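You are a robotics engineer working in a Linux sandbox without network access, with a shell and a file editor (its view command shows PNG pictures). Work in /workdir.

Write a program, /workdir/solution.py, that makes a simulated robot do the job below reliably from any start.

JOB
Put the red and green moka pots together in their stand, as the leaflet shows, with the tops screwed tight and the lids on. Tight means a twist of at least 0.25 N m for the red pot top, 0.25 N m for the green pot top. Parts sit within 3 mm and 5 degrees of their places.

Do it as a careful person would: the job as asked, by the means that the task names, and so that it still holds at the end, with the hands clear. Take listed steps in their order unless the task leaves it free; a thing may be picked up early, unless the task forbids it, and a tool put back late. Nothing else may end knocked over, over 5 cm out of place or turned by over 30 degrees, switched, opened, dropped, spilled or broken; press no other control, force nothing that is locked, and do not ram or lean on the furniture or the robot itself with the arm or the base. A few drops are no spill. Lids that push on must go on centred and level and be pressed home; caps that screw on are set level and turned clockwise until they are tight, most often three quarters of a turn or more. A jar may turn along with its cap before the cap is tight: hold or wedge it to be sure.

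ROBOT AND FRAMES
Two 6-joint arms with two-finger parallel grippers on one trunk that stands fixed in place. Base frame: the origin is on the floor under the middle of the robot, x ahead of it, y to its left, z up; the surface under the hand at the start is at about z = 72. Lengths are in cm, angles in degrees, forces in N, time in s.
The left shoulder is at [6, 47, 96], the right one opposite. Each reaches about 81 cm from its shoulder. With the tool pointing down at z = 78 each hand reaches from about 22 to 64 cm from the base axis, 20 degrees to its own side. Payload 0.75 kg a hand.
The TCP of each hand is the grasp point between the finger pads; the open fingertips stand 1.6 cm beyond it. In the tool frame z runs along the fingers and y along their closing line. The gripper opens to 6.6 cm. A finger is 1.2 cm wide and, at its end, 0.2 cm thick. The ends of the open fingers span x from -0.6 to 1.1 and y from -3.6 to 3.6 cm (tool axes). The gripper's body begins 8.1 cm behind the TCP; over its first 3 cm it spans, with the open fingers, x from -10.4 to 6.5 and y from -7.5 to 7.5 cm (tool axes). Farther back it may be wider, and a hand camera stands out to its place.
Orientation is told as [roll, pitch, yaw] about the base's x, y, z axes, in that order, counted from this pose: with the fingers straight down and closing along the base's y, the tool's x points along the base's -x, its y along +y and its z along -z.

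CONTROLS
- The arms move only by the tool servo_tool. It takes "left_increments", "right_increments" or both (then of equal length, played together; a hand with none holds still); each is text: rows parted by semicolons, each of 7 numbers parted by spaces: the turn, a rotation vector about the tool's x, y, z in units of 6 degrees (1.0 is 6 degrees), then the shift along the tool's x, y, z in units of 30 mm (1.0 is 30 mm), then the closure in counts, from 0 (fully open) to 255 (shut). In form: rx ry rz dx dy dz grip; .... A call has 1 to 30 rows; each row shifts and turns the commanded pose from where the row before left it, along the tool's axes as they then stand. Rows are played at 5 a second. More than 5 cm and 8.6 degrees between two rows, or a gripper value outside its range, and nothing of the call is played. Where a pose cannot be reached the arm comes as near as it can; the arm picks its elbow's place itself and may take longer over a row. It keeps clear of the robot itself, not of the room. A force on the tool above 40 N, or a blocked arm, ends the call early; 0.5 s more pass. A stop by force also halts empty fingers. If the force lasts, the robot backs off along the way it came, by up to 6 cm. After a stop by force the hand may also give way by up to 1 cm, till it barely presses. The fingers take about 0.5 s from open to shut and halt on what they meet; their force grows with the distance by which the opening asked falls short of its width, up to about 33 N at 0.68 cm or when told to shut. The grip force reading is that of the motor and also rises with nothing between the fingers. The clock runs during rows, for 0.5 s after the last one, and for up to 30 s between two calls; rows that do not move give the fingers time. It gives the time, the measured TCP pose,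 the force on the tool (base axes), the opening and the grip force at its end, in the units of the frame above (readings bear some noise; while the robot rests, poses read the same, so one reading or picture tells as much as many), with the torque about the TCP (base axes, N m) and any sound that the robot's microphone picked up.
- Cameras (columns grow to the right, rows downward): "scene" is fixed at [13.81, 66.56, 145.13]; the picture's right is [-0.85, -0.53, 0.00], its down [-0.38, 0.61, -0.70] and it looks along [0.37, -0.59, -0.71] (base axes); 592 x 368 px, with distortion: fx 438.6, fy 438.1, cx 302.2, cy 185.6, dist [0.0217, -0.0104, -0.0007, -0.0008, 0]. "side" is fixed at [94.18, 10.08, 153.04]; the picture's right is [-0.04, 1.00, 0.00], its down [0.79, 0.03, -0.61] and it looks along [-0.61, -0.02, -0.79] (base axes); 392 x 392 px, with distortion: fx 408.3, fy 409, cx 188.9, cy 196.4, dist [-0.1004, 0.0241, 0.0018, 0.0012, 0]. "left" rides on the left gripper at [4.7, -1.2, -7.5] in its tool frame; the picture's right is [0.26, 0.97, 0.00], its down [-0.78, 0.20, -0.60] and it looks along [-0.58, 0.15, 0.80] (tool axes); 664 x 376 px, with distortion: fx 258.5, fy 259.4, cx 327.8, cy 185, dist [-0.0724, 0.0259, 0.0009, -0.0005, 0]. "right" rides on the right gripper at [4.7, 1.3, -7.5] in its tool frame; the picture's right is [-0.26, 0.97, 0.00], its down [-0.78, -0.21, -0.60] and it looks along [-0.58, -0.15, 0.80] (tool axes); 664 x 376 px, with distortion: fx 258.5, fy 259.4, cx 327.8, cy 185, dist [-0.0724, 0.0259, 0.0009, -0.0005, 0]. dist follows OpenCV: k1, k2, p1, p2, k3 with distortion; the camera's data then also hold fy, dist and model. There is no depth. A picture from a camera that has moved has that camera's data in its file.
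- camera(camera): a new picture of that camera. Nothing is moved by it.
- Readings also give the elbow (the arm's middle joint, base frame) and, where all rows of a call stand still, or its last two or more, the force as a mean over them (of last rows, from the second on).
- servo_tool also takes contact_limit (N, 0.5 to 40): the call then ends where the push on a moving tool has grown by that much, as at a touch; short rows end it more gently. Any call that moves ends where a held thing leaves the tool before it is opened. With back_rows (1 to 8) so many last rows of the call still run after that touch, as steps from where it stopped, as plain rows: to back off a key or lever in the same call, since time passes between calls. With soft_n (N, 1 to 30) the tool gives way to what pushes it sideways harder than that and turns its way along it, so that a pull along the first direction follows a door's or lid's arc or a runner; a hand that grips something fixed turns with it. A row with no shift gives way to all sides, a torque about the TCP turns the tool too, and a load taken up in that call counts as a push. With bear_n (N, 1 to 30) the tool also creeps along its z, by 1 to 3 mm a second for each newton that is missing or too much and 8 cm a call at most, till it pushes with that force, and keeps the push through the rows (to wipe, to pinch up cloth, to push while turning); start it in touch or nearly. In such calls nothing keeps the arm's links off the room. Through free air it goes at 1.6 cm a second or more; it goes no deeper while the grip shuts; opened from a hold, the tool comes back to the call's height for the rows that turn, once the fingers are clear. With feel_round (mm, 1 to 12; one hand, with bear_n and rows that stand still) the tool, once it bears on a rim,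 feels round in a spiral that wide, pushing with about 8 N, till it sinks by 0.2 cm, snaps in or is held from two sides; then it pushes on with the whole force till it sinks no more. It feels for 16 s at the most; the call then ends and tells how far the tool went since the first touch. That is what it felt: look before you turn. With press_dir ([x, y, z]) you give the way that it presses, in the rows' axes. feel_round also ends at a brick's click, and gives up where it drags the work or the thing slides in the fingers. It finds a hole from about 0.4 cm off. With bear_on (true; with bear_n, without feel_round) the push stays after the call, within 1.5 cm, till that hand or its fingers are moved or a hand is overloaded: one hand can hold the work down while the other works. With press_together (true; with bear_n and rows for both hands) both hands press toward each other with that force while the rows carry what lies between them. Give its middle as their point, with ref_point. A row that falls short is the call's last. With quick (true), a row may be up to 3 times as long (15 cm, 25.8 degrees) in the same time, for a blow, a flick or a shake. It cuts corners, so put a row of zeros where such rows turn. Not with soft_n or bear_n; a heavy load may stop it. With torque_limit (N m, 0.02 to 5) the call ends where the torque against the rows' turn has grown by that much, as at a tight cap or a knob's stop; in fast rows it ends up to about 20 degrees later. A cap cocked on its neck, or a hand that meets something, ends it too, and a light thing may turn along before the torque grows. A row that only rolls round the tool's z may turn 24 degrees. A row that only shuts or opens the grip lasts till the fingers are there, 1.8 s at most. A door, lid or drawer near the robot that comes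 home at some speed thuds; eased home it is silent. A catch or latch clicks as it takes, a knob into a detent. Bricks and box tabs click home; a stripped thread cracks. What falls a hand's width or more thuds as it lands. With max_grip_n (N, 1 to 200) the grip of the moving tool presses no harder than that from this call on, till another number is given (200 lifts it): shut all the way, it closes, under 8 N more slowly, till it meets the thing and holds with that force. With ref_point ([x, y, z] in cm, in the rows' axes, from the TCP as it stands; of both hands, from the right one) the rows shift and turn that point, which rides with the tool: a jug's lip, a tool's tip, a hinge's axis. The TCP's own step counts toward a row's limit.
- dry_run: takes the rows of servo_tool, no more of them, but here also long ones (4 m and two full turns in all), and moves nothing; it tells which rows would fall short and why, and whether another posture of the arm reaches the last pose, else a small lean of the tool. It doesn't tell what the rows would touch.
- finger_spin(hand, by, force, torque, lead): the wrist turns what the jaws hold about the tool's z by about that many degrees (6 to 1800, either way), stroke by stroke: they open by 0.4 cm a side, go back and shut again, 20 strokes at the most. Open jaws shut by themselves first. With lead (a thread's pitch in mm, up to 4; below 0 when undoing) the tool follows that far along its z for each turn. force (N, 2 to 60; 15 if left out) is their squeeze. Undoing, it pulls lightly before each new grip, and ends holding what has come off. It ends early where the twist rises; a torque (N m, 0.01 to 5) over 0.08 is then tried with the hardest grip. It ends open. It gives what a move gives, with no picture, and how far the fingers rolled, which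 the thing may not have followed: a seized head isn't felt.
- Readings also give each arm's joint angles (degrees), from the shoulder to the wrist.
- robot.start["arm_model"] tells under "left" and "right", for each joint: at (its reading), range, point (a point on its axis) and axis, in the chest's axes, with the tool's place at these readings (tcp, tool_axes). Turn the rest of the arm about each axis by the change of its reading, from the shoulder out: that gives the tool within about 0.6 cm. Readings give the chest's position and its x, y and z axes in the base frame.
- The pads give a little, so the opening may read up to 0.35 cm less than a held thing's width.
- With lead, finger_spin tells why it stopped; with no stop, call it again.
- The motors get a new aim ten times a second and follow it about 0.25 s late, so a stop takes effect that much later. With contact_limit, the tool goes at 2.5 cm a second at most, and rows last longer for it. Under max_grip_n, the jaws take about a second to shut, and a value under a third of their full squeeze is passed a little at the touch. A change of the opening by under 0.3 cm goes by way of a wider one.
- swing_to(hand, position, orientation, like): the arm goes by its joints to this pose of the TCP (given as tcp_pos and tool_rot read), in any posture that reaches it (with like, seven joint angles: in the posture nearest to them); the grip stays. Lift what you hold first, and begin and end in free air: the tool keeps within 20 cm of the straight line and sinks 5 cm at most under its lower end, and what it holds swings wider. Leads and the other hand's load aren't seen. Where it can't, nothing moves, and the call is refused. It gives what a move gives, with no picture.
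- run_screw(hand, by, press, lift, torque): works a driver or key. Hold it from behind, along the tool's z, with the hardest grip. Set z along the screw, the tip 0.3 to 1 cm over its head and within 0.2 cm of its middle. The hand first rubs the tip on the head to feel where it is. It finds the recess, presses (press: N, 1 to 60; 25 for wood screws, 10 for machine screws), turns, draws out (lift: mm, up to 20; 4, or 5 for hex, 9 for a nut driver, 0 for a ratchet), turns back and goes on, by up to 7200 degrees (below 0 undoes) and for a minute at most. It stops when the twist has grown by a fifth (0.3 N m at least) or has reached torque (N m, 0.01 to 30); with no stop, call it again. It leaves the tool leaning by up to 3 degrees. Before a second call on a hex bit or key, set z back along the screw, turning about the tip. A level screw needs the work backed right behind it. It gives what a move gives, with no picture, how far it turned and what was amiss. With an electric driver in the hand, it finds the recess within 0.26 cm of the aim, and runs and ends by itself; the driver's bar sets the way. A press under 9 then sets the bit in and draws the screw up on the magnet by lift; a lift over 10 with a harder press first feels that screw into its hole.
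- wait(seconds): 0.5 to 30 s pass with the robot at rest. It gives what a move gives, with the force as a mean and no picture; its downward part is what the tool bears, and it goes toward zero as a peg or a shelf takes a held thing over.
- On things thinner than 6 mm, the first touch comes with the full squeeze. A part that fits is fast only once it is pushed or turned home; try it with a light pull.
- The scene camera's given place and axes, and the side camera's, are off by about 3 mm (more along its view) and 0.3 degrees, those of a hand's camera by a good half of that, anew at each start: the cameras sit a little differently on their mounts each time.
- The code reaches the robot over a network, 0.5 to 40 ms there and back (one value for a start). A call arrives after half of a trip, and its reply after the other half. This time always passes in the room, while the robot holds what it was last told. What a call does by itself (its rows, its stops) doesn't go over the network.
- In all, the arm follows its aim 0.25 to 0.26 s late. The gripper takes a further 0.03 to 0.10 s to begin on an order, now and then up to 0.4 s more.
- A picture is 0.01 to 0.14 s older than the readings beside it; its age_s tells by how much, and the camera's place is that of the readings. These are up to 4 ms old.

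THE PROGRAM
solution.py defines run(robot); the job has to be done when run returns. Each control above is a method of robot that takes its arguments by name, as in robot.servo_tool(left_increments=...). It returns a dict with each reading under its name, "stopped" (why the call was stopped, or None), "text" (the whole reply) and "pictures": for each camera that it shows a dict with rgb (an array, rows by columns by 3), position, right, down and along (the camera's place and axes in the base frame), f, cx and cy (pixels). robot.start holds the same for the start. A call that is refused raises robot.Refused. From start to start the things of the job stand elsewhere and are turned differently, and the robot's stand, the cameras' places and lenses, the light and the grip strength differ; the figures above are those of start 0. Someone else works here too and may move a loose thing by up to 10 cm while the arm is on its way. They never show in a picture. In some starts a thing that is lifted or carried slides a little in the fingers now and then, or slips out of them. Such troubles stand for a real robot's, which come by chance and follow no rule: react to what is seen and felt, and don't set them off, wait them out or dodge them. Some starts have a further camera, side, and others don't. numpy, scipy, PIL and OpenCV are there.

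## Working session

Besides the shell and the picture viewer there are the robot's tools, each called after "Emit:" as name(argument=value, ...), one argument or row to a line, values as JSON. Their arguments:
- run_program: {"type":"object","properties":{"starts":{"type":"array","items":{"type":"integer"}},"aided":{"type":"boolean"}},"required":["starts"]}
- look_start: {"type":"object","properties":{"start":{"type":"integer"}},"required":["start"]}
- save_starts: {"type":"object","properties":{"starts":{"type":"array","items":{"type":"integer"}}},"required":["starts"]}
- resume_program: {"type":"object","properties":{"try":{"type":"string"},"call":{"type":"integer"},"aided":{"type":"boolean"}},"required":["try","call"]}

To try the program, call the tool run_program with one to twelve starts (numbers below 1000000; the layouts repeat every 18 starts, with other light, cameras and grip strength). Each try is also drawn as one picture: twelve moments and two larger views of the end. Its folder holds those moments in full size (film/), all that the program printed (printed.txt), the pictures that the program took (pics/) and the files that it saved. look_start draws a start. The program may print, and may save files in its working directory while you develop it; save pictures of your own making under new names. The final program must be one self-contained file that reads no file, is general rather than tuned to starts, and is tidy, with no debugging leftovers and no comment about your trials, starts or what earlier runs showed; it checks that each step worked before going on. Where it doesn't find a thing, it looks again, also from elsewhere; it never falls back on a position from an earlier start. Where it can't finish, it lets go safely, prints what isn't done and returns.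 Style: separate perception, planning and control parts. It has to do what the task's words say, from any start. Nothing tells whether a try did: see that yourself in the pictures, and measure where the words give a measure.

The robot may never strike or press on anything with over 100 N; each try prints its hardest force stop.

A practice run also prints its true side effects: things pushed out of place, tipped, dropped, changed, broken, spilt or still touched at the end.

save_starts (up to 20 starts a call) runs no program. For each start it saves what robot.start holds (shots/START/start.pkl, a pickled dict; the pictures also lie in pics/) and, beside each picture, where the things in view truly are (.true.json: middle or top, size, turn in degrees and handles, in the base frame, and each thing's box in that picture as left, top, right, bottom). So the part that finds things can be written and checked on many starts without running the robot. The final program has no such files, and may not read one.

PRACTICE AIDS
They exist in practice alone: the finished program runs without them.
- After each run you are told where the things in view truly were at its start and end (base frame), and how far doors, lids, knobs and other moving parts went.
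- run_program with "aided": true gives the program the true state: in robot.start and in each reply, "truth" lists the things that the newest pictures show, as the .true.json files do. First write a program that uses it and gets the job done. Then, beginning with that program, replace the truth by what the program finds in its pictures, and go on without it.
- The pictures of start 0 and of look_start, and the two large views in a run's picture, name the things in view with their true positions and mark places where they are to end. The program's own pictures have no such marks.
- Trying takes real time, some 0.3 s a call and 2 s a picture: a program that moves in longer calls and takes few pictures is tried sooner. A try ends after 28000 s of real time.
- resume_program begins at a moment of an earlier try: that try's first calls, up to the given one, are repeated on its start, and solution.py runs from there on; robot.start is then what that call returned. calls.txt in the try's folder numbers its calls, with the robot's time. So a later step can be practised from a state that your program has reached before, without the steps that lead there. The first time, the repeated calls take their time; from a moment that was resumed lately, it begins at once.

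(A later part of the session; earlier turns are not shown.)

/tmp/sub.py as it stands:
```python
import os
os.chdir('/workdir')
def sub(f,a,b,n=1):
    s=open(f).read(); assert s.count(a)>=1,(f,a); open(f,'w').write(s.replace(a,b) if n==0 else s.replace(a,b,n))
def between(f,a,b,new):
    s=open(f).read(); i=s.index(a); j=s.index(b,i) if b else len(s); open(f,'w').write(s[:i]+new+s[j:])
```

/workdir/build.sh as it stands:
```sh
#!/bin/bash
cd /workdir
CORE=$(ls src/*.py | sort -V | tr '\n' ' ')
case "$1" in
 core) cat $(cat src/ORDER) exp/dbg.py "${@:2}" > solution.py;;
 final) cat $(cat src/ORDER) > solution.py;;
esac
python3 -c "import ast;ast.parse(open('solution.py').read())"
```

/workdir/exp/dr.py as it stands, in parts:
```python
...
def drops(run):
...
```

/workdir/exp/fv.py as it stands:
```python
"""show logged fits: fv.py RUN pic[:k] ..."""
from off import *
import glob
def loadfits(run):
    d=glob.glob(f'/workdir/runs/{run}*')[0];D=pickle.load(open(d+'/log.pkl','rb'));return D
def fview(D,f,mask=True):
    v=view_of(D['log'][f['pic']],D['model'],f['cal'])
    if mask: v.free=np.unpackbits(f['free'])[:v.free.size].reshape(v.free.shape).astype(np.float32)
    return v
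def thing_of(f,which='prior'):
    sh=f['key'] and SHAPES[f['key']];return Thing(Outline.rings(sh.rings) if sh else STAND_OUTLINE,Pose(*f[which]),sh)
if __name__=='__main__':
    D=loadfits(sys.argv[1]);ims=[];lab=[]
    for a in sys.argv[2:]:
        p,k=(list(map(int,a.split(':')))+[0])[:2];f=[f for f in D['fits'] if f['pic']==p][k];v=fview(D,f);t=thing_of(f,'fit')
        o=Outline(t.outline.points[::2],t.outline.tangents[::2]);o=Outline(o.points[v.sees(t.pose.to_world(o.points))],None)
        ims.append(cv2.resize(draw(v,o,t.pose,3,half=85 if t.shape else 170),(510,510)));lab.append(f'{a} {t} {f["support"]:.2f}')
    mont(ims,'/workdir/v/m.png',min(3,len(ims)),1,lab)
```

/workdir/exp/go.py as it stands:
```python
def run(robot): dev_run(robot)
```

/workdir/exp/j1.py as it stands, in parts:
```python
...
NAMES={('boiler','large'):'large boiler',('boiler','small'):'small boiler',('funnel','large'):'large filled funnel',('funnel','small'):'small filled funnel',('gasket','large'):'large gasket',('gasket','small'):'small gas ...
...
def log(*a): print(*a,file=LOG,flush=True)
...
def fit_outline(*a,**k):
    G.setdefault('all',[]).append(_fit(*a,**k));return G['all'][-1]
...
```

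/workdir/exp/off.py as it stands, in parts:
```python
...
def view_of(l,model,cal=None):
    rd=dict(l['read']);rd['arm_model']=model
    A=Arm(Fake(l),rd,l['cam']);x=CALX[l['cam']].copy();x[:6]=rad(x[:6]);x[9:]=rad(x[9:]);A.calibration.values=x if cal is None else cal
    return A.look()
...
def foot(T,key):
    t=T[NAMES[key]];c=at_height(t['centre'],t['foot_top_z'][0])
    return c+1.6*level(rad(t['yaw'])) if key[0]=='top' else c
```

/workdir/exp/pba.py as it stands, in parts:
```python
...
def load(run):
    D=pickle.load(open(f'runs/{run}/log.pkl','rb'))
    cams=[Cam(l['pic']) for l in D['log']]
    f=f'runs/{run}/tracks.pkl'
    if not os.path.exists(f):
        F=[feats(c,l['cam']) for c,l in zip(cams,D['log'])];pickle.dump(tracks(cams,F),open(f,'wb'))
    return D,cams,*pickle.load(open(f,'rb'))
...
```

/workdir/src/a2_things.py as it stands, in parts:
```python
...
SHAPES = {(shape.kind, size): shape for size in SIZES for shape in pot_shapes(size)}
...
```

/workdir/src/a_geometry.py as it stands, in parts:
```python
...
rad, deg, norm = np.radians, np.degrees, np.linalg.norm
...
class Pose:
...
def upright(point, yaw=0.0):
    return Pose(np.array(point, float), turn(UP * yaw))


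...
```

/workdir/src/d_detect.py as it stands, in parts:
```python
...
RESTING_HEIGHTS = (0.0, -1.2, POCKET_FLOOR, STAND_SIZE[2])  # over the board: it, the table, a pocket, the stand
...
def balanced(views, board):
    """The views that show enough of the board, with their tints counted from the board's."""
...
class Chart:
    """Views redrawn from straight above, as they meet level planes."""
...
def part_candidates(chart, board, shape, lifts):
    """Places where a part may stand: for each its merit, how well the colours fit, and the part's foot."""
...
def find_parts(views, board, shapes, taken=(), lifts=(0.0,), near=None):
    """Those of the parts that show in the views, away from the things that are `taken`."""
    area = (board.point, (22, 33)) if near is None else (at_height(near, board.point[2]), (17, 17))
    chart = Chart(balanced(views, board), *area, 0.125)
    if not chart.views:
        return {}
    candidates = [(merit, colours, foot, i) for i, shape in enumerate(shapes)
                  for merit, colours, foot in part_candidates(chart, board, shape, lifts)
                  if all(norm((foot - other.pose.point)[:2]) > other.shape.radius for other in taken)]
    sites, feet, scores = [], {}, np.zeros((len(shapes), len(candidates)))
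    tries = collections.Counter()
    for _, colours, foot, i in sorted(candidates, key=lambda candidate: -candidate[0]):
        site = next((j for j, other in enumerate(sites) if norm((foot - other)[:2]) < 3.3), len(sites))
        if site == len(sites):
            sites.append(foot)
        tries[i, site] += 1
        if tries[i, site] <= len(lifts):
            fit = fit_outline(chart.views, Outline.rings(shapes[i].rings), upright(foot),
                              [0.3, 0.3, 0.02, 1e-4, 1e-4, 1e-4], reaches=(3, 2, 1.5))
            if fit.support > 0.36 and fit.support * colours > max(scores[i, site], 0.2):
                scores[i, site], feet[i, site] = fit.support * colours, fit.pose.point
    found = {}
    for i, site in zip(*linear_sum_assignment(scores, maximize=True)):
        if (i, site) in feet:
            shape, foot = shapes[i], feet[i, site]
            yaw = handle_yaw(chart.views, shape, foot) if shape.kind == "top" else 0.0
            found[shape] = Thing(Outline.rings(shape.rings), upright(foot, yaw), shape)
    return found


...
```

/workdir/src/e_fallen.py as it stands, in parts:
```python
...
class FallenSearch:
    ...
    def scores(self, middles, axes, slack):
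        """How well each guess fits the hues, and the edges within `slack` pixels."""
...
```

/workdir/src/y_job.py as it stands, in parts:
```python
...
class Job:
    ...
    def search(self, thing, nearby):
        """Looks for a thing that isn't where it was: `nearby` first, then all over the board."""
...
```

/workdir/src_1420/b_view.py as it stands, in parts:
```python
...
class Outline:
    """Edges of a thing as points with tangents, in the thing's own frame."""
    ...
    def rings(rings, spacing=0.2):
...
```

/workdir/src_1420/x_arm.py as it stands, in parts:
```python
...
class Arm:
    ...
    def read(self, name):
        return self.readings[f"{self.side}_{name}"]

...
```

```bash
cd /workdir/exp; cat > tf.py <<'E'
"""true and false candidates in searches"""
from fv import *
import re,os
out=[]
def episodes(d):
    if os.path.exists(d+'/drops.pkl'):
        X=pickle.load(open(d+'/drops.pkl','rb'))
        for x in X:
            if 'all' in x: yield x['pics'],x['state']
        if X and 'all' in X[-1]: yield X[-1]['all'],X[-1]['state']
    else:
        SS=pickle.load(open(d+'/states.pkl','rb'));seen=0
        for m in re.finditer(r'  locate \w+ \w+ \w+ (\d+) pics to (\d+)',open(d+'/log.txt').read()):
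            n,e=int(m[1]),int(m[2]);seen+=1
            if seen<9 and (n==4 or seen<4): yield list(range(e-n+1,e+1)),list(SS.values())[-1]
for d in sorted(glob.glob('/workdir/runs/03[56]*'))[int(sys.argv[1])::2]:
    if not os.path.exists(d+'/log.pkl'): continue
    D=pickle.load(open(d+'/log.pkl','rb'))
    for ids,S in episodes(d):
        V=[view_of(D['log'][i],D['model'],S['arms'][D['log'][i]['cam']][0]) for i in ids];T=D['log'][ids[-1]]['truth'];board=Pose(*S['board'])
        ch=Chart(balanced(V,board),board.point,(22,33),.125)
        for k,sh in SHAPES.items():
            C=sorted(part_candidates(ch,board,sh,RESTING_HEIGHTS),key=lambda c:-c[0]);n=collections.Counter()
            for merit,col,f in C:
                true=norm((f-foot(T,k))[:2])<1.3 and T[NAMES[k]]['tilt']<5
                if true and abs(f[2]-foot(T,k)[2])>.6: continue
                if not true and any(norm((f-foot(T,o))[:2])<SHAPES[o].radius for o in SHAPES if T[NAMES[o]]['tilt']<5): continue
                n[true]+=1
                if n[true]>(1 if true else 4): continue
                fit=fit_outline(ch.views,Outline.rings(sh.rings),upright(f),[0.3, 0.3, 0.02, 1e-4, 1e-4, 1e-4], reaches=(3, 2, 1.5))
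                out.append((d[-3:],ids[-1],len(ids),k,true,merit,col,fit.support,fit.seen*len(ch.views),f))
pickle.dump(out,open('/tmp/tf%s.pkl'%sys.argv[1],'wb'))
E
export OMP_NUM_THREADS=1 OPENBLAS_NUM_THREADS=1; time (python3 tf.py 0 & python3 tf.py 1; wait)
cat > tf2.py <<'E'
import pickle,numpy as np,cv2
O=pickle.load(open('/tmp/tf0.pkl','rb'))+pickle.load(open('/tmp/tf1.pkl','rb'));ims=[]
for kind in ("boiler", "funnel", "gasket", "plate", "top", "lid"):
    im=np.full((400,400,3),255,np.uint8)
    for g in range(0,400,40): im[g]=220;im[:,g]=220
    for o in O:
        if o[3][0]==kind: cv2.circle(im,(int(o[5]*400),int(400-o[7]*400)),3 if o[8]>1.5 else 1,(0,160,0) if o[4] else (0,0,255),-1 if o[2]>4 else 1)
    cv2.putText(im,kind,(5,20),0,.6,(0,0,0));im[:,0]=0;im[0]=0;ims.append(im)
cv2.imwrite('/workdir/v/m.png',np.vstack([np.hstack(ims[:3]),np.hstack(ims[3:])]))
E
python3 tf2.py
```

```text
real	5m14.923s
user	9m12.806s
sys	0m3.325s
```

View /workdir/v/m.png

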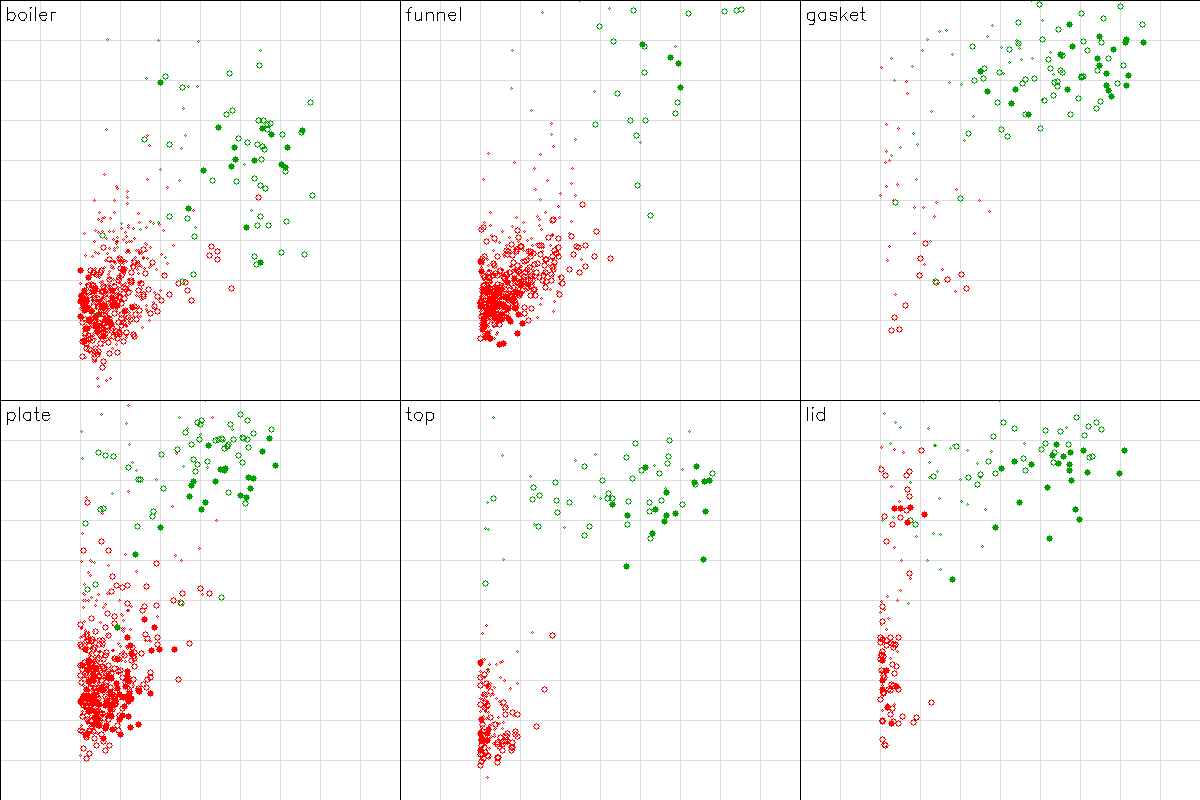

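```bash
cd /workdir; python3 - <<'E'
import sys;sys.path.insert(0,'exp')
from sub import *
f='src/d_detect.py'
sub(f,'''    tries = collections.Counter()
    for _, colours, foot, i in''','''    tries, least = collections.Counter(), 0.75 + 0.8 / max(len(chart.views), 4)  # few views agree more often by chance
    for merit, colours, foot, i in''')
sub(f,'if fit.support > 0.36 and fit.support * colours > max(scores[i, site], 0.2):','if merit + fit.support > least and fit.support * colours > scores[i, site]:')
E
cat > exp/sup2.py <<'E'
import re,glob,collections,sys,numpy as np
S=collections.defaultdict(list)
for d in [d for p in sys.argv[1:] for d in glob.glob('/workdir/runs/%s*/log.txt'%p)]:
    for l in open(d):
        m=re.match(r'  \[(\d+) #\d+\] (\w+)/(\w+) (?:large |small )?(\w+) .*sup ([\d.]+) seen ([\d.]+) (NONE)?',l)
        if not m: continue
        o=re.search(r'off \[(.*?)\] t(\d+)',l);good=not m[7] or (o and np.linalg.norm(np.array(o[1].split(),float))<1.1 and int(o[2])<4)
        who=m[2] if m[3]=='measure_hold' else m[3]
        if good: S[m[4],who.replace('_upright','')].append((float(m[5]),d.split('/')[3].replace('_start','/')+':'+m[1]+('!' if m[7] else '')))
for k,v in sorted(S.items()):
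    v.sort();print(*k,len(v),'med %.2f'%v[len(v)//2][0],*['%.2f %s'%x for x in v[:4]])
E
python3 exp/sup2.py 028 029 03
```

```text
boiler let_go 111 med 0.74 0.50 029/87:25 0.62 036/135:38 0.63 036/137:36 0.64 031/104:31
boiler measure_base 100 med 0.84 0.53 031/107:39 0.60 030/93:59 0.61 030/91:45 0.63 029/84:39
boiler measure_hold 252 med 0.71 0.52 028/82:27 0.52 034/121:56 0.54 031/108:29 0.55 028/83:27
boiler pick 139 med 0.75 0.47 036/139:29 0.53 029/87:26 0.53 036/135:35 0.53 036/137:33
funnel let_go 102 med 0.78 0.60 030/99:47 0.60 036/132:138 0.61 036/138:71 0.65 030/94:39
funnel measure_base 98 med 0.75 0.41 030/99:51! 0.43 030/99:50 0.48 031/103:46 0.49 029/88:42
funnel measure_hold 234 med 0.80 0.28 030/99:40! 0.36 030/99:39! 0.46 030/99:45 0.47 031/92:68
funnel pick 133 med 0.92 0.59 035/122:29 0.61 035/129:29 0.64 030/96:32 0.65 036/139:44
gasket let_go 98 med 0.79 0.63 030/95:45 0.66 029/88:43 0.67 031/92:79 0.68 030/92:47
gasket measure_base 94 med 0.71 0.50 030/92:58 0.56 028/83:54 0.58 028/79:57 0.58 029/86:59
gasket measure_hold 203 med 0.74 0.55 030/98:54 0.58 030/92:46 0.58 030/93:64 0.59 028/73:48
gasket pick 98 med 0.88 0.76 028/78:52 0.77 030/98:56 0.78 029/85:46 0.78 031/102:51
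lid let_go 90 med 0.89 0.60 029/89:83 0.74 029/88:77 0.76 030/91:88 0.76 030/95:89
lid measure_hold 193 med 0.82 0.54 028/73:81 0.54 030/98:98 0.63 030/91:87 0.64 029/84:86
lid pick 169 med 0.90 0.71 029/88:82 0.75 029/87:97 0.78 029/86:94 0.78 031/102:89
plate let_go 94 med 0.83 0.47 030/93:81 0.54 028/75:55 0.62 029/78:59 0.63 030/95:57
plate measure_base 99 med 0.70 0.34 030/99:78! 0.36 031/103:68! 0.39 031/103:67! 0.41 030/92:71!
plate measure_hold 189 med 0.90 0.69 028/79:57 0.70 031/105:54 0.71 029/87:65 0.73 033/110:60
plate pick 96 med 0.90 0.72 029/85:77 0.73 031/107:50 0.74 031/108:50 0.75 029/88:48
stand measure_stand 280 med 0.88 0.66 028/75:33 0.70 033/110:22 0.71 029/87:35 0.72 033/110:23
top let_go 105 med 0.82 0.68 030/94:59 0.73 029/85:65 0.75 028/73:61 0.75 028/75:64
top look_at_top 454 med 0.83 0.25 029/78:76! 0.25 030/95:74! 0.68 028/75:68 0.68 031/101:64
top measure_base 91 med 0.86 0.24 028/75:87! 0.27 028/75:86! 0.72 029/87:95 0.77 033/110:91
top measure_hold 252 med 0.70 0.31 030/94:68! 0.34 031/100:79! 0.38 031/100:78! 0.40 030/94:69!
top pick 130 med 0.83 0.66 035/122:43 0.71 031/103:78 0.72 030/98:82 0.73 028/83:56
```

```bash
cd /workdir; cp -r src src_1520; ./build.sh core exp/j1.py exp/go.py
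```

```text
(no output)
```

Emit:
run_program(
  starts=[136,140,141,142,143,144,145,146,147,148,149,150],
  aided=true,
)

```text
start 136: the program ran to its end; ended at 1224 s after 1123 calls; force stops 0; side effects: none; picture: runs/037_start136/film.png
truly, at the start (base frame, cm): pot stand middle [41.5, 10.8, 74.4], turned -87.0 degrees; large boiler middle [30.5, 27.7, 76.3], turned -86.0 degrees; large filled funnel middle [53.8, 9.6, 75.9], turned 49.0 degrees; large gasket middle [31.4, 7.4, 73.6], turned -157.0 degrees; large filter plate middle [51.5, 26.0, 74.5], turned -90.0 degrees; red pot lid middle [31.0, 37.9, 74.7], turned -152.0 degrees; small boiler middle [29.0, -1.7, 75.9], turned -90.0 degrees; small filled funnel middle [52.4, 32.5, 75.5], turned -85.0 degrees; small gasket middle [27.0, 16.5, 73.6], turned -165.0 degrees; small filter plate middle [51.5, -2.0, 74.5], turned -90.0 degrees; green pot lid middle [26.4, -12.0, 74.7], turned 67.0 degrees; red pot top middle [41.6, 33.0, 76.9], turned -180.0 degrees; green pot top middle [41.6, -9.0, 76.4], turned -180.0 degrees; moka parts board middle [40.0, 12.0, 73.4], turned -90.0 degrees; walnut divider middle [32.7, -27.5, 73.0], turned -90.0 degrees
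truly, at the end (base frame, cm): pot stand middle [41.3, 11.1, 74.4], turned -86.0 degrees; large boiler middle [40.8, 17.1, 77.8], turned -109.0 degrees; large filled funnel middle [40.8, 17.2, 78.3], turned 24.0 degrees; large gasket middle [40.9, 17.2, 81.0], turned 174.0 degrees; large filter plate middle [40.9, 17.2, 81.8], turned -130.0 degrees; red pot lid middle [40.9, 17.2, 87.9], turned -165.0 degrees; small boiler middle [41.7, 5.0, 77.4], turned 110.0 degrees; small filled funnel middle [41.7, 4.9, 77.9], turned 62.0 degrees; small gasket middle [41.7, 5.0, 80.2], turned 17.0 degrees; small filter plate middle [41.7, 4.9, 81.0], turned 95.0 degrees; green pot lid middle [41.8, 5.0, 86.1], turned 89.0 degrees; red pot top middle [40.8, 18.7, 83.3], turned -88.0 degrees; green pot top middle [41.6, 6.6, 82.0], turned -87.0 degrees; yellow bar cloth middle [30.3, 50.5, 74.1]; red napkin middle [46.1, 49.3, 73.6]; walnut divider middle [32.7, -27.5, 73.0], turned -90.0 degrees
Setback: the small top isn't where it was
Both pots are put together.
calls 1123 pics 94 t 1224.2 real 1168

start 140: the program ran to its end; ended at 1502 s after 1332 calls; force stops 0; side effects: none; picture: runs/037_start140/film.png
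truly, at the start (base frame, cm): pot stand middle [47.6, 11.9, 74.4], turned 86.0 degrees; large boiler middle [34.0, 30.7, 76.3], turned -90.0 degrees; large filled funnel middle [57.7, 38.7, 75.9], turned -178.0 degrees; large gasket middle [34.0, 12.5, 73.6], turned -90.0 degrees; large filter plate middle [56.5, 31.0, 74.5], turned -90.0 degrees; red pot lid middle [34.8, 40.7, 74.7], turned 116.0 degrees; small boiler middle [36.1, 2.2, 75.9], turned -13.0 degrees; small filled funnel middle [43.2, 26.7, 75.5], turned 115.0 degrees; small gasket middle [31.7, 23.2, 73.6], turned -118.0 degrees; small filter plate middle [56.5, 3.0, 74.5], turned -90.0 degrees; green pot lid middle [34.0, -6.0, 74.7], turned -90.0 degrees; red pot top middle [47.4, 40.0, 76.9], turned 54.0 degrees; green pot top middle [51.9, -5.4, 76.4], turned -18.0 degrees; walnut divider middle [37.7, -22.5, 73.0], turned -90.0 degrees; moka parts board middle [45.0, 17.0, 73.4], turned -90.0 degrees; walnut divider middle [55.0, -22.5, 73.0], turned -90.0 degrees
truly, at the end (base frame, cm): pot stand middle [45.1, 13.7, 74.4], turned 80.0 degrees; large boiler middle [44.0, 7.7, 77.8], turned -147.0 degrees; large filled funnel middle [44.1, 7.8, 78.3], turned 99.0 degrees; large gasket middle [44.1, 7.7, 81.0], turned -130.0 degrees; large filter plate middle [44.1, 7.8, 81.8], turned -166.0 degrees; red pot lid middle [44.1, 7.7, 87.9], turned 83.0 degrees; small boiler middle [46.2, 19.7, 77.4], turned -40.0 degrees; small filled funnel middle [46.1, 19.7, 77.9], turned 56.0 degrees; small gasket middle [46.1, 19.7, 80.2], turned -167.0 degrees; small filter plate middle [46.2, 19.8, 81.0], turned -143.0 degrees; green pot lid middle [46.2, 19.7, 86.1], turned -63.0 degrees; red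 pot top middle [43.7, 6.1, 83.3], turned 78.0 degrees; green pot top middle [45.8, 18.2, 82.0], turned 78.0 degrees; yellow bar cloth middle [35.3, 55.5, 74.1]; red napkin middle [51.1, 54.3, 73.6]; walnut divider middle [37.7, -22.5, 73.0], turned -90.0 degrees
Setback: the fingers met something on their way to the stand
Setback: the stand isn't where it was
Setback: the large gasket doesn't sit right
Setback: the large gasket didn't go in
Both pots are put together.
calls 1332 pics 107 t 1502.3 real 1383

start 141: the program did not end by itself; ended at 488 s after 392 calls; force stops 0; side effects: none; picture: runs/037_start141/film.png
truly, at the start (base frame, cm): pot stand middle [40.5, 17.0, 74.4], turned -90.0 degrees; large boiler middle [29.0, 30.7, 76.3], turned -90.0 degrees; large filled funnel middle [49.1, 20.6, 75.9], turned 68.0 degrees; large gasket middle [28.0, 14.0, 73.6], turned 29.0 degrees; large filter plate middle [51.5, 31.0, 74.5], turned -90.0 degrees; red pot lid middle [26.1, 42.7, 74.7], turned -2.0 degrees; small boiler middle [29.0, 3.3, 75.9], turned -90.0 degrees; small filled funnel middle [35.5, 2.7, 75.5], turned -87.0 degrees; small gasket middle [29.0, 21.5, 73.6], turned -90.0 degrees; small filter plate middle [51.5, 3.0, 74.5], turned -90.0 degrees; green pot lid middle [27.9, -5.7, 74.7], turned -104.0 degrees; red pot top middle [42.9, 36.3, 76.9], turned 86.0 degrees; green pot top middle [46.6, -5.6, 76.4], turned 24.0 degrees; moka parts board middle [40.0, 17.0, 73.4], turned -90.0 degrees; walnut divider middle [32.7, -22.5, 73.0], turned -90.0 degrees; yellow bar cloth middle [30.4, 55.4, 74.1]
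truly, at the end (base frame, cm): pot stand middle [40.5, 17.0, 74.4], turned -90.0 degrees; large boiler middle [40.5, 23.0, 77.8], turned -89.0 degrees; large filled funnel middle [28.3, 33.2, 74.7], turned 163.0 degrees; large gasket middle [28.0, 14.0, 73.6], turned 29.0 degrees; large filter plate middle [51.5, 31.0, 74.5], turned -90.0 degrees; red pot lid middle [26.1, 42.7, 74.7], turned -2.0 degrees; small boiler middle [40.5, 11.1, 77.4], turned -94.0 degrees; small filled funnel middle [35.5, 2.7, 75.5], turned -87.0 degrees; small gasket middle [29.0, 21.5, 73.6], turned -90.0 degrees; small filter plate middle [51.5, 3.0, 74.5], turned -90.0 degrees; green pot lid middle [27.9, -5.7, 74.7], turned -104.0 degrees; red pot top middle [42.9, 36.3, 76.9], turned 86.0 degrees; green pot top middle [46.7, -5.6, 76.4], turned 24.0 degrees; yellow bar cloth middle [30.4, 55.4, 74.1]; walnut divider middle [50.0, -22.5, 73.0], turned -90.0 degrees; moka parts board middle [40.0, 17.0, 73.4], turned -90.0 degrees
Setback: the large funnel slipped in the fingers
Setback: the large funnel didn't stay where it was put

start 142: the program ran to its end; ended at 1186 s after 1079 calls; force stops 0; side effects: none; picture: runs/037_start142/film.png
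truly, at the start (base frame, cm): pot stand middle [40.2, 23.0, 74.4], turned -90.0 degrees; large boiler middle [28.6, 36.6, 76.3], turned -90.0 degrees; large filled funnel middle [53.8, 20.1, 75.9], turned 148.0 degrees; large gasket middle [29.8, 19.0, 73.6], turned -122.0 degrees; large filter plate middle [51.1, 37.0, 74.5], turned -90.0 degrees; red pot lid middle [28.4, 48.2, 74.7], turned 149.0 degrees; small boiler middle [30.2, 10.3, 75.9], turned -32.0 degrees; small filled funnel middle [54.1, 27.1, 75.5], turned -178.0 degrees; small gasket middle [28.6, 27.4, 73.6], turned -90.0 degrees; small filter plate middle [51.3, 9.0, 74.5], turned -90.0 degrees; green pot lid middle [29.8, -1.1, 74.7], turned -18.0 degrees; red pot top middle [41.5, 45.5, 76.9], turned 125.0 degrees; green pot top middle [42.7, 5.1, 76.4], turned 106.0 degrees; walnut divider middle [32.7, -17.5, 73.0], turned -90.0 degrees; moka parts board middle [39.7, 23.0, 73.4], turned -90.0 degrees; yellow bar cloth middle [30.3, 60.5, 74.1]
truly, at the end (base frame, cm): pot stand middle [40.1, 23.0, 74.4], turned -91.0 degrees; large boiler middle [40.2, 29.1, 77.8], turned -123.0 degrees; large filled funnel middle [40.1, 29.1, 78.3], turned 120.0 degrees; large gasket middle [40.1, 29.1, 81.0], turned -145.0 degrees; large filter plate middle [40.1, 29.1, 81.8], turned -140.0 degrees; red pot lid middle [40.2, 29.1, 87.9], turned 118.0 degrees; small boiler middle [40.1, 17.1, 77.4], turned -20.0 degrees; small filled funnel middle [40.1, 17.1, 77.9], turned 155.0 degrees; small gasket middle [40.1, 17.0, 80.2], turned -104.0 degrees; small filter plate middle [40.1, 17.0, 81.0], turned -106.0 degrees; green pot lid middle [40.0, 17.0, 86.1], turned 4.0 degrees; red pot top middle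 [40.2, 30.7, 83.3], turned -90.0 degrees; green pot top middle [40.0, 18.7, 82.0], turned -88.0 degrees; yellow bar cloth middle [30.3, 60.5, 74.1]; red napkin middle [46.1, 59.3, 73.6]; moka parts board middle [39.7, 23.0, 73.4], turned -90.0 degrees
Setback: the small top isn't where it was
Both pots are put together.
calls 1079 pics 90 t 1186.1 real 1163

start 143: the program ran to its end; ended at 1166 s after 1018 calls; force stops 0; side effects: none; picture: runs/037_start143/film.png
truly, at the start (base frame, cm): pot stand middle [44.9, 6.9, 74.4], turned -91.0 degrees; large boiler middle [33.5, 20.8, 76.3], turned -91.0 degrees; large filled funnel middle [53.4, -13.9, 75.9], turned 26.0 degrees; large gasket middle [32.3, -0.5, 73.6], turned 74.0 degrees; large filter plate middle [56.0, 20.8, 74.5], turned -91.0 degrees; red pot lid middle [33.7, 30.1, 74.7], turned -91.0 degrees; small boiler middle [30.3, -8.8, 75.9], turned -180.0 degrees; small filled funnel middle [55.6, 27.1, 75.5], turned 107.0 degrees; small gasket middle [32.9, 9.7, 73.6], turned -174.0 degrees; small filter plate middle [55.7, -7.2, 74.5], turned -91.0 degrees; green pot lid middle [30.4, -16.5, 74.7], turned -2.0 degrees; red pot top middle [44.6, 29.0, 76.9], turned 104.0 degrees; green pot top middle [43.9, -10.3, 76.4], turned 51.0 degrees; walnut divider middle [37.7, -32.5, 73.0], turned -90.0 degrees; walnut divider middle [55.0, -32.5, 73.0], turned -90.0 degrees; moka parts board middle [44.4, 6.9, 73.4], turned -91.0 degrees
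truly, at the end (base frame, cm): pot stand middle [41.7, 9.4, 74.4], turned -91.0 degrees; large boiler middle [41.9, 15.5, 77.8], turned -104.0 degrees; large filled funnel middle [42.0, 15.4, 78.3], turned 6.0 degrees; large gasket middle [42.0, 15.4, 81.0], turned 33.0 degrees; large filter plate middle [42.0, 15.4, 81.8], turned -125.0 degrees; red pot lid middle [41.9, 15.5, 87.9], turned -101.0 degrees; small boiler middle [41.7, 3.3, 77.4], turned -90.0 degrees; small filled funnel middle [41.7, 3.3, 77.9], turned 151.0 degrees; small gasket middle [41.7, 3.3, 80.2], turned -157.0 degrees; small filter plate middle [41.8, 3.2, 81.0], turned -12.0 degrees; green pot lid middle [41.7, 3.4, 86.1], turned -39.0 degrees; red pot top middle [41.9, 17.1, 83.3], turned -88.0 degrees; green pot top middle [41.6, 4.9, 82.0], turned -87.0 degrees; yellow bar cloth middle [35.4, 45.4, 74.1]; walnut divider middle [37.7, -32.5, 73.0], turned -90.0 degrees; red napkin middle [51.1, 44.2, 73.6]
Both pots are put together.
calls 1018 pics 86 t 1166.5 real 1145

start 144: the program ran to its end; ended at 1496 s after 1321 calls; force stops 0; side effects: none; picture: runs/037_start144/film.png
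truly, at the start (base frame, cm): pot stand middle [44.9, 9.1, 74.4], turned -90.0 degrees; large boiler middle [33.3, 22.7, 76.3], turned -90.0 degrees; large filled funnel middle [57.7, 32.8, 75.9], turned -165.0 degrees; large gasket middle [33.4, 4.5, 73.6], turned -90.0 degrees; large filter plate middle [55.8, 23.1, 74.5], turned -90.0 degrees; red pot lid middle [31.0, 32.5, 74.7], turned -89.0 degrees; small boiler middle [36.0, -4.4, 75.9], turned -176.0 degrees; small filled funnel middle [55.4, -13.8, 75.5], turned 5.0 degrees; small gasket middle [33.3, 13.5, 73.6], turned -90.0 degrees; small filter plate middle [55.9, -4.9, 74.5], turned -90.0 degrees; green pot lid middle [35.3, -14.2, 74.7], turned 120.0 degrees; red pot top middle [45.8, 30.1, 76.9], turned -180.0 degrees; green pot top middle [46.0, -11.9, 76.4], turned -180.0 degrees; moka parts board middle [44.4, 9.1, 73.4], turned -90.0 degrees; yellow bar cloth middle [35.4, 45.4, 74.1]; walnut divider middle [37.7, -32.5, 73.0], turned -90.0 degrees
truly, at the end (base frame, cm): pot stand middle [42.9, 10.9, 74.4], turned -89.0 degrees; large boiler middle [43.0, 16.9, 77.8], turned -108.0 degrees; large filled funnel middle [43.0, 16.9, 78.3], turned 149.0 degrees; large gasket middle [43.0, 16.9, 81.0], turned -138.0 degrees; large filter plate middle [43.1, 17.0, 81.8], turned -126.0 degrees; red pot lid middle [43.0, 16.9, 87.9], turned -98.0 degrees; small boiler middle [42.9, 4.8, 77.4], turned 126.0 degrees; small filled funnel middle [43.0, 4.8, 77.9], turned -60.0 degrees; small gasket middle [42.9, 4.8, 80.2], turned 115.0 degrees; small filter plate middle [42.9, 4.9, 81.0], turned -177.0 degrees; green pot lid middle [43.0, 4.8, 86.1], turned 139.0 degrees; red pot top middle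 [42.9, 18.5, 83.3], turned -86.0 degrees; green pot top middle [42.8, 6.4, 81.9], turned -86.0 degrees; yellow bar cloth middle [35.4, 45.4, 74.1]; walnut divider middle [37.7, -32.5, 73.0], turned -90.0 degrees; red napkin middle [51.1, 44.2, 73.6]
Setback: the small gasket didn't go in
Setback: the small gasket doesn't sit right
Setback: the small gasket didn't go in
Setback: the small gasket didn't go in
Both pots are put together.
calls 1321 pics 102 t 1496.5 real 1418

start 145: the program ran to its end; ended at 1186 s after 1043 calls; force stops 0; side effects: none; picture: runs/037_start145/film.png
truly, at the start (base frame, cm): pot stand middle [43.9, 7.4, 74.4], turned -89.0 degrees; large boiler middle [32.2, 20.9, 76.3], turned -89.0 degrees; large filled funnel middle [54.5, -15.8, 75.9], turned 42.0 degrees; large gasket middle [29.8, -1.4, 73.6], turned -141.0 degrees; large filter plate middle [54.7, 21.6, 74.5], turned -89.0 degrees; red pot lid middle [32.1, 30.2, 74.7], turned -89.0 degrees; small boiler middle [31.1, 13.6, 75.9], turned 177.0 degrees; small filled funnel middle [54.8, 12.6, 75.5], turned -89.0 degrees; small gasket middle [54.2, 6.1, 73.6], turned 34.0 degrees; small filter plate middle [55.1, -6.4, 74.5], turned -89.0 degrees; green pot lid middle [32.8, -15.8, 74.7], turned -89.0 degrees; red pot top middle [51.7, 32.7, 76.9], turned -6.0 degrees; green pot top middle [42.5, -9.5, 76.4], turned -22.0 degrees; moka parts board middle [43.4, 7.4, 73.4], turned -89.0 degrees; red napkin middle [51.1, 44.2, 73.6]; yellow bar cloth middle [35.4, 45.4, 74.1]
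truly, at the end (base frame, cm): pot stand middle [40.7, 8.2, 74.4], turned -89.0 degrees; large boiler middle [40.8, 14.2, 77.8], turned 85.0 degrees; large filled funnel middle [40.7, 14.2, 78.3], turned -133.0 degrees; large gasket middle [40.7, 14.2, 81.0], turned -2.0 degrees; large filter plate middle [40.7, 14.2, 81.8], turned 44.0 degrees; red pot lid middle [40.8, 14.3, 87.9], turned -100.0 degrees; small boiler middle [40.9, 2.3, 77.4], turned -111.0 degrees; small filled funnel middle [40.9, 2.3, 77.9], turned -20.0 degrees; small gasket middle [40.8, 2.3, 80.2], turned 103.0 degrees; small filter plate middle [40.9, 2.3, 81.0], turned 5.0 degrees; green pot lid middle [41.0, 2.3, 86.1], turned -66.0 degrees; red pot top middle [40.7, 15.8, 83.3], turned -89.0 degrees; green pot top middle [40.8, 3.9, 82.0], turned -85.0 degrees; yellow bar cloth middle [35.4, 45.4, 74.1]; walnut divider middle [37.7, -32.5, 73.0], turned -90.0 degrees; red napkin middle [51.1, 44.2, 73.6]
Setback: the small lid didn't go in
Both pots are put together.
calls 1043 pics 87 t 1185.6 real 1156

start 146: the program ran to its end; ended at 1270 s after 1113 calls; force stops 0; side effects: none; picture: runs/037_start146/film.png
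truly, at the start (base frame, cm): pot stand middle [43.0, -2.2, 74.4], turned 87.0 degrees; large boiler middle [32.6, 12.9, 76.3], turned -91.0 degrees; large filled funnel middle [57.3, -7.9, 75.9], turned 125.0 degrees; large gasket middle [36.6, 21.9, 73.6], turned -100.0 degrees; large filter plate middle [55.1, 13.0, 74.5], turned -91.0 degrees; red pot lid middle [41.7, 14.1, 74.7], turned -177.0 degrees; small boiler middle [31.1, -10.4, 75.9], turned -55.0 degrees; small filled funnel middle [51.7, 0.7, 75.5], turned -69.0 degrees; small gasket middle [30.4, 3.6, 73.6], turned 92.0 degrees; small filter plate middle [54.9, -15.0, 74.5], turned -91.0 degrees; green pot lid middle [30.4, -21.9, 74.7], turned -173.0 degrees; red pot top middle [56.2, 20.6, 76.9], turned 172.0 degrees; green pot top middle [50.5, -24.0, 76.4], turned -17.0 degrees; moka parts board middle [43.5, -0.9, 73.4], turned -91.0 degrees; walnut divider middle [37.7, -42.5, 73.0], turned -90.0 degrees; yellow bar cloth middle [35.3, 35.5, 74.1]
truly, at the end (base frame, cm): pot stand middle [40.8, -0.8, 74.4], turned 82.0 degrees; large boiler middle [40.1, -6.9, 77.8], turned 72.0 degrees; large filled funnel middle [40.1, -6.9, 78.3], turned -56.0 degrees; large gasket middle [40.0, -6.9, 81.0], turned 83.0 degrees; large filter plate middle [40.1, -7.0, 81.8], turned 9.0 degrees; red pot lid middle [40.1, -6.9, 87.9], turned -162.0 degrees; small boiler middle [41.6, 5.1, 77.4], turned -155.0 degrees; small filled funnel middle [41.5, 5.1, 77.9], turned 178.0 degrees; small gasket middle [41.5, 5.1, 80.2], turned -30.0 degrees; small filter plate middle [41.5, 5.0, 81.0], turned -177.0 degrees; green pot lid middle [41.6, 5.1, 86.1], turned 175.0 degrees; red pot top middle [39.9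, -8.5, 83.3], turned 82.0 degrees; green pot top middle [41.4, 3.5, 82.0], turned 85.0 degrees; yellow bar cloth middle [35.3, 35.5, 74.1]; walnut divider middle [37.7, -42.5, 73.0], turned -90.0 degrees; red napkin middle [51.1, 34.3, 73.6]
Both pots are put together.
calls 1113 pics 91 t 1270.4 real 1238

start 147: the program ran to its end; ended at 1357 s after 1197 calls; force stops 0; side effects: none; picture: runs/037_start147/film.png
truly, at the start (base frame, cm): pot stand middle [40.2, 12.5, 74.4], turned -89.0 degrees; large boiler middle [28.4, 26.0, 76.3], turned -89.0 degrees; large filled funnel middle [49.2, 8.0, 75.9], turned 37.0 degrees; large gasket middle [52.1, -8.7, 73.6], turned 132.0 degrees; large filter plate middle [50.9, 26.7, 74.5], turned -89.0 degrees; red pot lid middle [28.2, 35.3, 74.7], turned -89.0 degrees; small boiler middle [27.8, 4.9, 75.9], turned -59.0 degrees; small filled funnel middle [51.1, 17.7, 75.5], turned -89.0 degrees; small gasket middle [27.2, 13.4, 73.6], turned 28.0 degrees; small filter plate middle [51.5, -1.3, 74.5], turned -89.0 degrees; green pot lid middle [29.2, -10.7, 74.7], turned -89.0 degrees; red pot top middle [39.0, 32.2, 76.9], turned 0.0 degrees; green pot top middle [40.7, -5.9, 76.4], turned -116.0 degrees; moka parts board middle [39.7, 12.5, 73.4], turned -89.0 degrees; walnut divider middle [32.7, -27.5, 73.0], turned -90.0 degrees; moka leaflet middle [71.9, 7.4, 85.3], turned -92.0 degrees
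truly, at the end (base frame, cm): pot stand middle [39.9, 12.9, 74.4], turned -92.0 degrees; large boiler middle [40.2, 18.9, 77.8], turned 81.0 degrees; large filled funnel middle [40.2, 18.9, 78.3], turned -157.0 degrees; large filter plate middle [40.3, 18.9, 81.8], turned 51.0 degrees; red pot lid middle [40.2, 18.9, 87.9], turned -100.0 degrees; small boiler middle [39.7, 7.0, 77.4], turned 136.0 degrees; small filled funnel middle [39.7, 7.0, 77.9], turned 68.0 degrees; small gasket middle [39.7, 7.0, 80.2], turned -160.0 degrees; small filter plate middle [39.8, 6.9, 81.0], turned 88.0 degrees; green pot lid middle [39.8, 6.9, 86.1], turned -70.0 degrees; red pot top middle [40.1, 20.5, 83.3], turned -88.0 degrees; green pot top middle [39.8, 8.6, 81.9], turned -91.0 degrees; yellow bar cloth middle [30.4, 50.4, 74.1]; red napkin middle [46.1, 49.2, 73.6]; walnut divider middle [32.7, -27.5, 73.0], turned -90.0 degrees; walnut divider middle [50.0, -27.5, 73.0], turned -90.0 degrees
Both pots are put together.
calls 1197 pics 95 t 1356.8 real 1292

start 148: the program ran to its end; ended at 1168 s after 1066 calls; force stops 0; side effects: none; picture: runs/037_start148/film.png
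truly, at the start (base frame, cm): pot stand middle [40.5, 12.0, 74.4], turned -90.0 degrees; large boiler middle [26.4, 24.0, 76.3], turned 20.0 degrees; large filled funnel middle [51.5, 7.0, 75.9], turned -90.0 degrees; large gasket middle [29.8, 8.5, 73.6], turned -139.0 degrees; large filter plate middle [51.5, 26.0, 74.5], turned -90.0 degrees; red pot lid middle [26.9, 34.2, 74.7], turned 154.0 degrees; small boiler middle [54.6, -8.4, 75.9], turned 177.0 degrees; small filled funnel middle [51.5, 17.0, 75.5], turned -90.0 degrees; small gasket middle [29.0, 16.5, 73.6], turned -90.0 degrees; small filter plate middle [51.5, -2.0, 74.5], turned -90.0 degrees; green pot lid middle [26.0, -9.7, 74.7], turned 115.0 degrees; red pot top middle [40.4, 30.0, 76.9], turned -13.0 degrees; green pot top middle [37.8, -5.5, 76.4], turned -9.0 degrees; walnut divider middle [32.7, -27.5, 73.0], turned -90.0 degrees; moka parts board middle [40.0, 12.0, 73.4], turned -90.0 degrees; walnut divider middle [50.0, -27.5, 73.0], turned -90.0 degrees
truly, at the end (base frame, cm): pot stand middle [40.5, 12.0, 74.4], turned -90.0 degrees; large boiler middle [40.6, 17.9, 77.8], turned -177.0 degrees; large filled funnel middle [40.6, 18.0, 78.3], turned 70.0 degrees; large gasket middle [40.6, 17.9, 81.0], turned 19.0 degrees; large filter plate middle [40.5, 17.9, 81.8], turned 44.0 degrees; red pot lid middle [40.6, 17.9, 87.9], turned 146.0 degrees; small boiler middle [40.4, 6.0, 77.4], turned -17.0 degrees; small filled funnel middle [40.4, 6.1, 77.9], turned 37.0 degrees; small gasket middle [40.5, 6.0, 80.2], turned 43.0 degrees; small filter plate middle [40.4, 6.1, 81.0], turned 63.0 degrees; green pot lid middle [40.5, 6.1, 86.1], turned 136.0 degrees; red pot top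 middle [40.6, 19.5, 83.3], turned -89.0 degrees; green pot top middle [40.3, 7.6, 82.0], turned -87.0 degrees; yellow bar cloth middle [30.4, 50.4, 74.1]; red napkin middle [46.1, 49.2, 73.6]; walnut divider middle [32.7, -27.5, 73.0], turned -90.0 degrees
Setback: the small boiler didn't go in
Both pots are put together.
calls 1066 pics 85 t 1168.1 real 1165

start 149: the program ran to its end; ended at 1234 s after 1126 calls; force stops 1, the hardest at 43 N; side effects: none; picture: runs/037_start149/film.png
truly, at the start (base frame, cm): pot stand middle [45.5, 7.0, 74.4], turned -90.0 degrees; large boiler middle [31.4, 20.1, 76.3], turned 159.0 degrees; large filled funnel middle [55.9, -16.6, 75.9], turned 112.0 degrees; large gasket middle [34.0, 2.5, 73.6], turned -90.0 degrees; large filter plate middle [56.5, 21.0, 74.5], turned -90.0 degrees; red pot lid middle [34.1, 32.3, 74.7], turned 124.0 degrees; small boiler middle [34.0, -6.7, 75.9], turned -90.0 degrees; small filled funnel middle [59.1, 13.6, 75.5], turned 97.0 degrees; small gasket middle [36.1, 9.9, 73.6], turned 104.0 degrees; small filter plate middle [56.5, -7.0, 74.5], turned -90.0 degrees; green pot lid middle [34.0, -16.0, 74.7], turned -90.0 degrees; red pot top middle [51.9, 30.2, 76.9], turned -45.0 degrees; green pot top middle [45.0, -11.7, 76.4], turned 77.0 degrees; moka parts board middle [45.0, 7.0, 73.4], turned -90.0 degrees; walnut divider middle [37.7, -32.5, 73.0], turned -90.0 degrees; yellow bar cloth middle [35.4, 45.4, 74.1]
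truly, at the end (base frame, cm): pot stand middle [43.4, 9.5, 74.4], turned -91.0 degrees; large boiler middle [43.5, 15.6, 77.8], turned -28.0 degrees; large filled funnel middle [43.4, 15.5, 78.3], turned -33.0 degrees; large gasket middle [43.4, 15.5, 81.0], turned 47.0 degrees; large filter plate middle [43.4, 15.6, 81.8], turned 57.0 degrees; red pot lid middle [43.6, 15.6, 87.9], turned 111.0 degrees; small boiler middle [43.5, 3.5, 77.4], turned -10.0 degrees; small filled funnel middle [43.5, 3.5, 77.9], turned 142.0 degrees; small gasket middle [43.5, 3.5, 80.2], turned 110.0 degrees; small filter plate middle [43.5, 3.5, 81.0], turned -15.0 degrees; green pot lid middle [43.5, 3.6, 86.1], turned -45.0 degrees; red pot top middle [43.4, 17.1, 83.3], turned -88.0 degrees; green pot top middle [43.4, 5.1, 81.9], turned -85.0 degrees; yellow bar cloth middle [35.4, 45.4, 74.1]; walnut divider middle [37.7, -32.5, 73.0], turned -90.0 degrees; red napkin middle [51.1, 44.2, 73.6]
Both pots are put together.
calls 1126 pics 91 t 1233.5 real 1222

start 150: the program ran to its end; ended at 1210 s after 1097 calls; force stops 0; side effects: none; picture: runs/037_start150/film.png
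truly, at the start (base frame, cm): pot stand middle [43.2, 7.7, 74.4], turned -90.0 degrees; large boiler middle [31.7, 21.4, 76.3], turned -90.0 degrees; large filled funnel middle [45.8, -8.5, 75.9], turned 170.0 degrees; large gasket middle [28.3, 5.5, 73.6], turned 91.0 degrees; large filter plate middle [54.2, 21.7, 74.5], turned -90.0 degrees; red pot lid middle [29.9, 34.3, 74.7], turned 90.0 degrees; small boiler middle [28.0, -6.2, 75.9], turned -180.0 degrees; small filled funnel middle [57.6, 12.0, 75.5], turned -110.0 degrees; small gasket middle [53.6, 33.0, 73.6], turned 151.0 degrees; small filter plate middle [54.2, -6.3, 74.5], turned -90.0 degrees; green pot lid middle [56.2, -13.3, 74.7], turned 37.0 degrees; red pot top middle [44.3, 28.7, 76.9], turned 180.0 degrees; green pot top middle [45.9, -16.9, 76.4], turned 179.0 degrees; moka parts board middle [42.7, 7.7, 73.4], turned -90.0 degrees; yellow bar cloth middle [35.3, 45.5, 74.1]; walnut divider middle [37.7, -32.5, 73.0], turned -90.0 degrees
truly, at the end (base frame, cm): pot stand middle [40.8, 5.3, 74.4], turned -90.0 degrees; large boiler middle [40.7, 11.5, 77.8], turned -106.0 degrees; large filled funnel middle [40.8, 11.4, 78.3], turned 164.0 degrees; large gasket middle [40.8, 11.4, 81.0], turned 86.0 degrees; large filter plate middle [40.8, 11.5, 81.8], turned -127.0 degrees; red pot lid middle [40.7, 11.4, 87.9], turned 73.0 degrees; small boiler middle [40.9, -0.7, 77.4], turned 64.0 degrees; small filled funnel middle [40.9, -0.7, 77.9], turned 119.0 degrees; small gasket middle [40.9, -0.7, 80.2], turned 75.0 degrees; small filter plate middle [40.9, -0.6, 81.0], turned 163.0 degrees; green pot lid middle [40.9, -0.6, 86.1], turned 57.0 degrees; red pot top middle [40.6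, 13.0, 83.3], turned -85.0 degrees; green pot top middle [40.8, 0.9, 82.0], turned -87.0 degrees; yellow bar cloth middle [35.3, 45.5, 74.1]; walnut divider middle [37.7, -32.5, 73.0], turned -90.0 degrees; red napkin middle [51.1, 44.3, 73.6]
Both pots are put together.
calls 1097 pics 86 t 1210.3 real 1202
```

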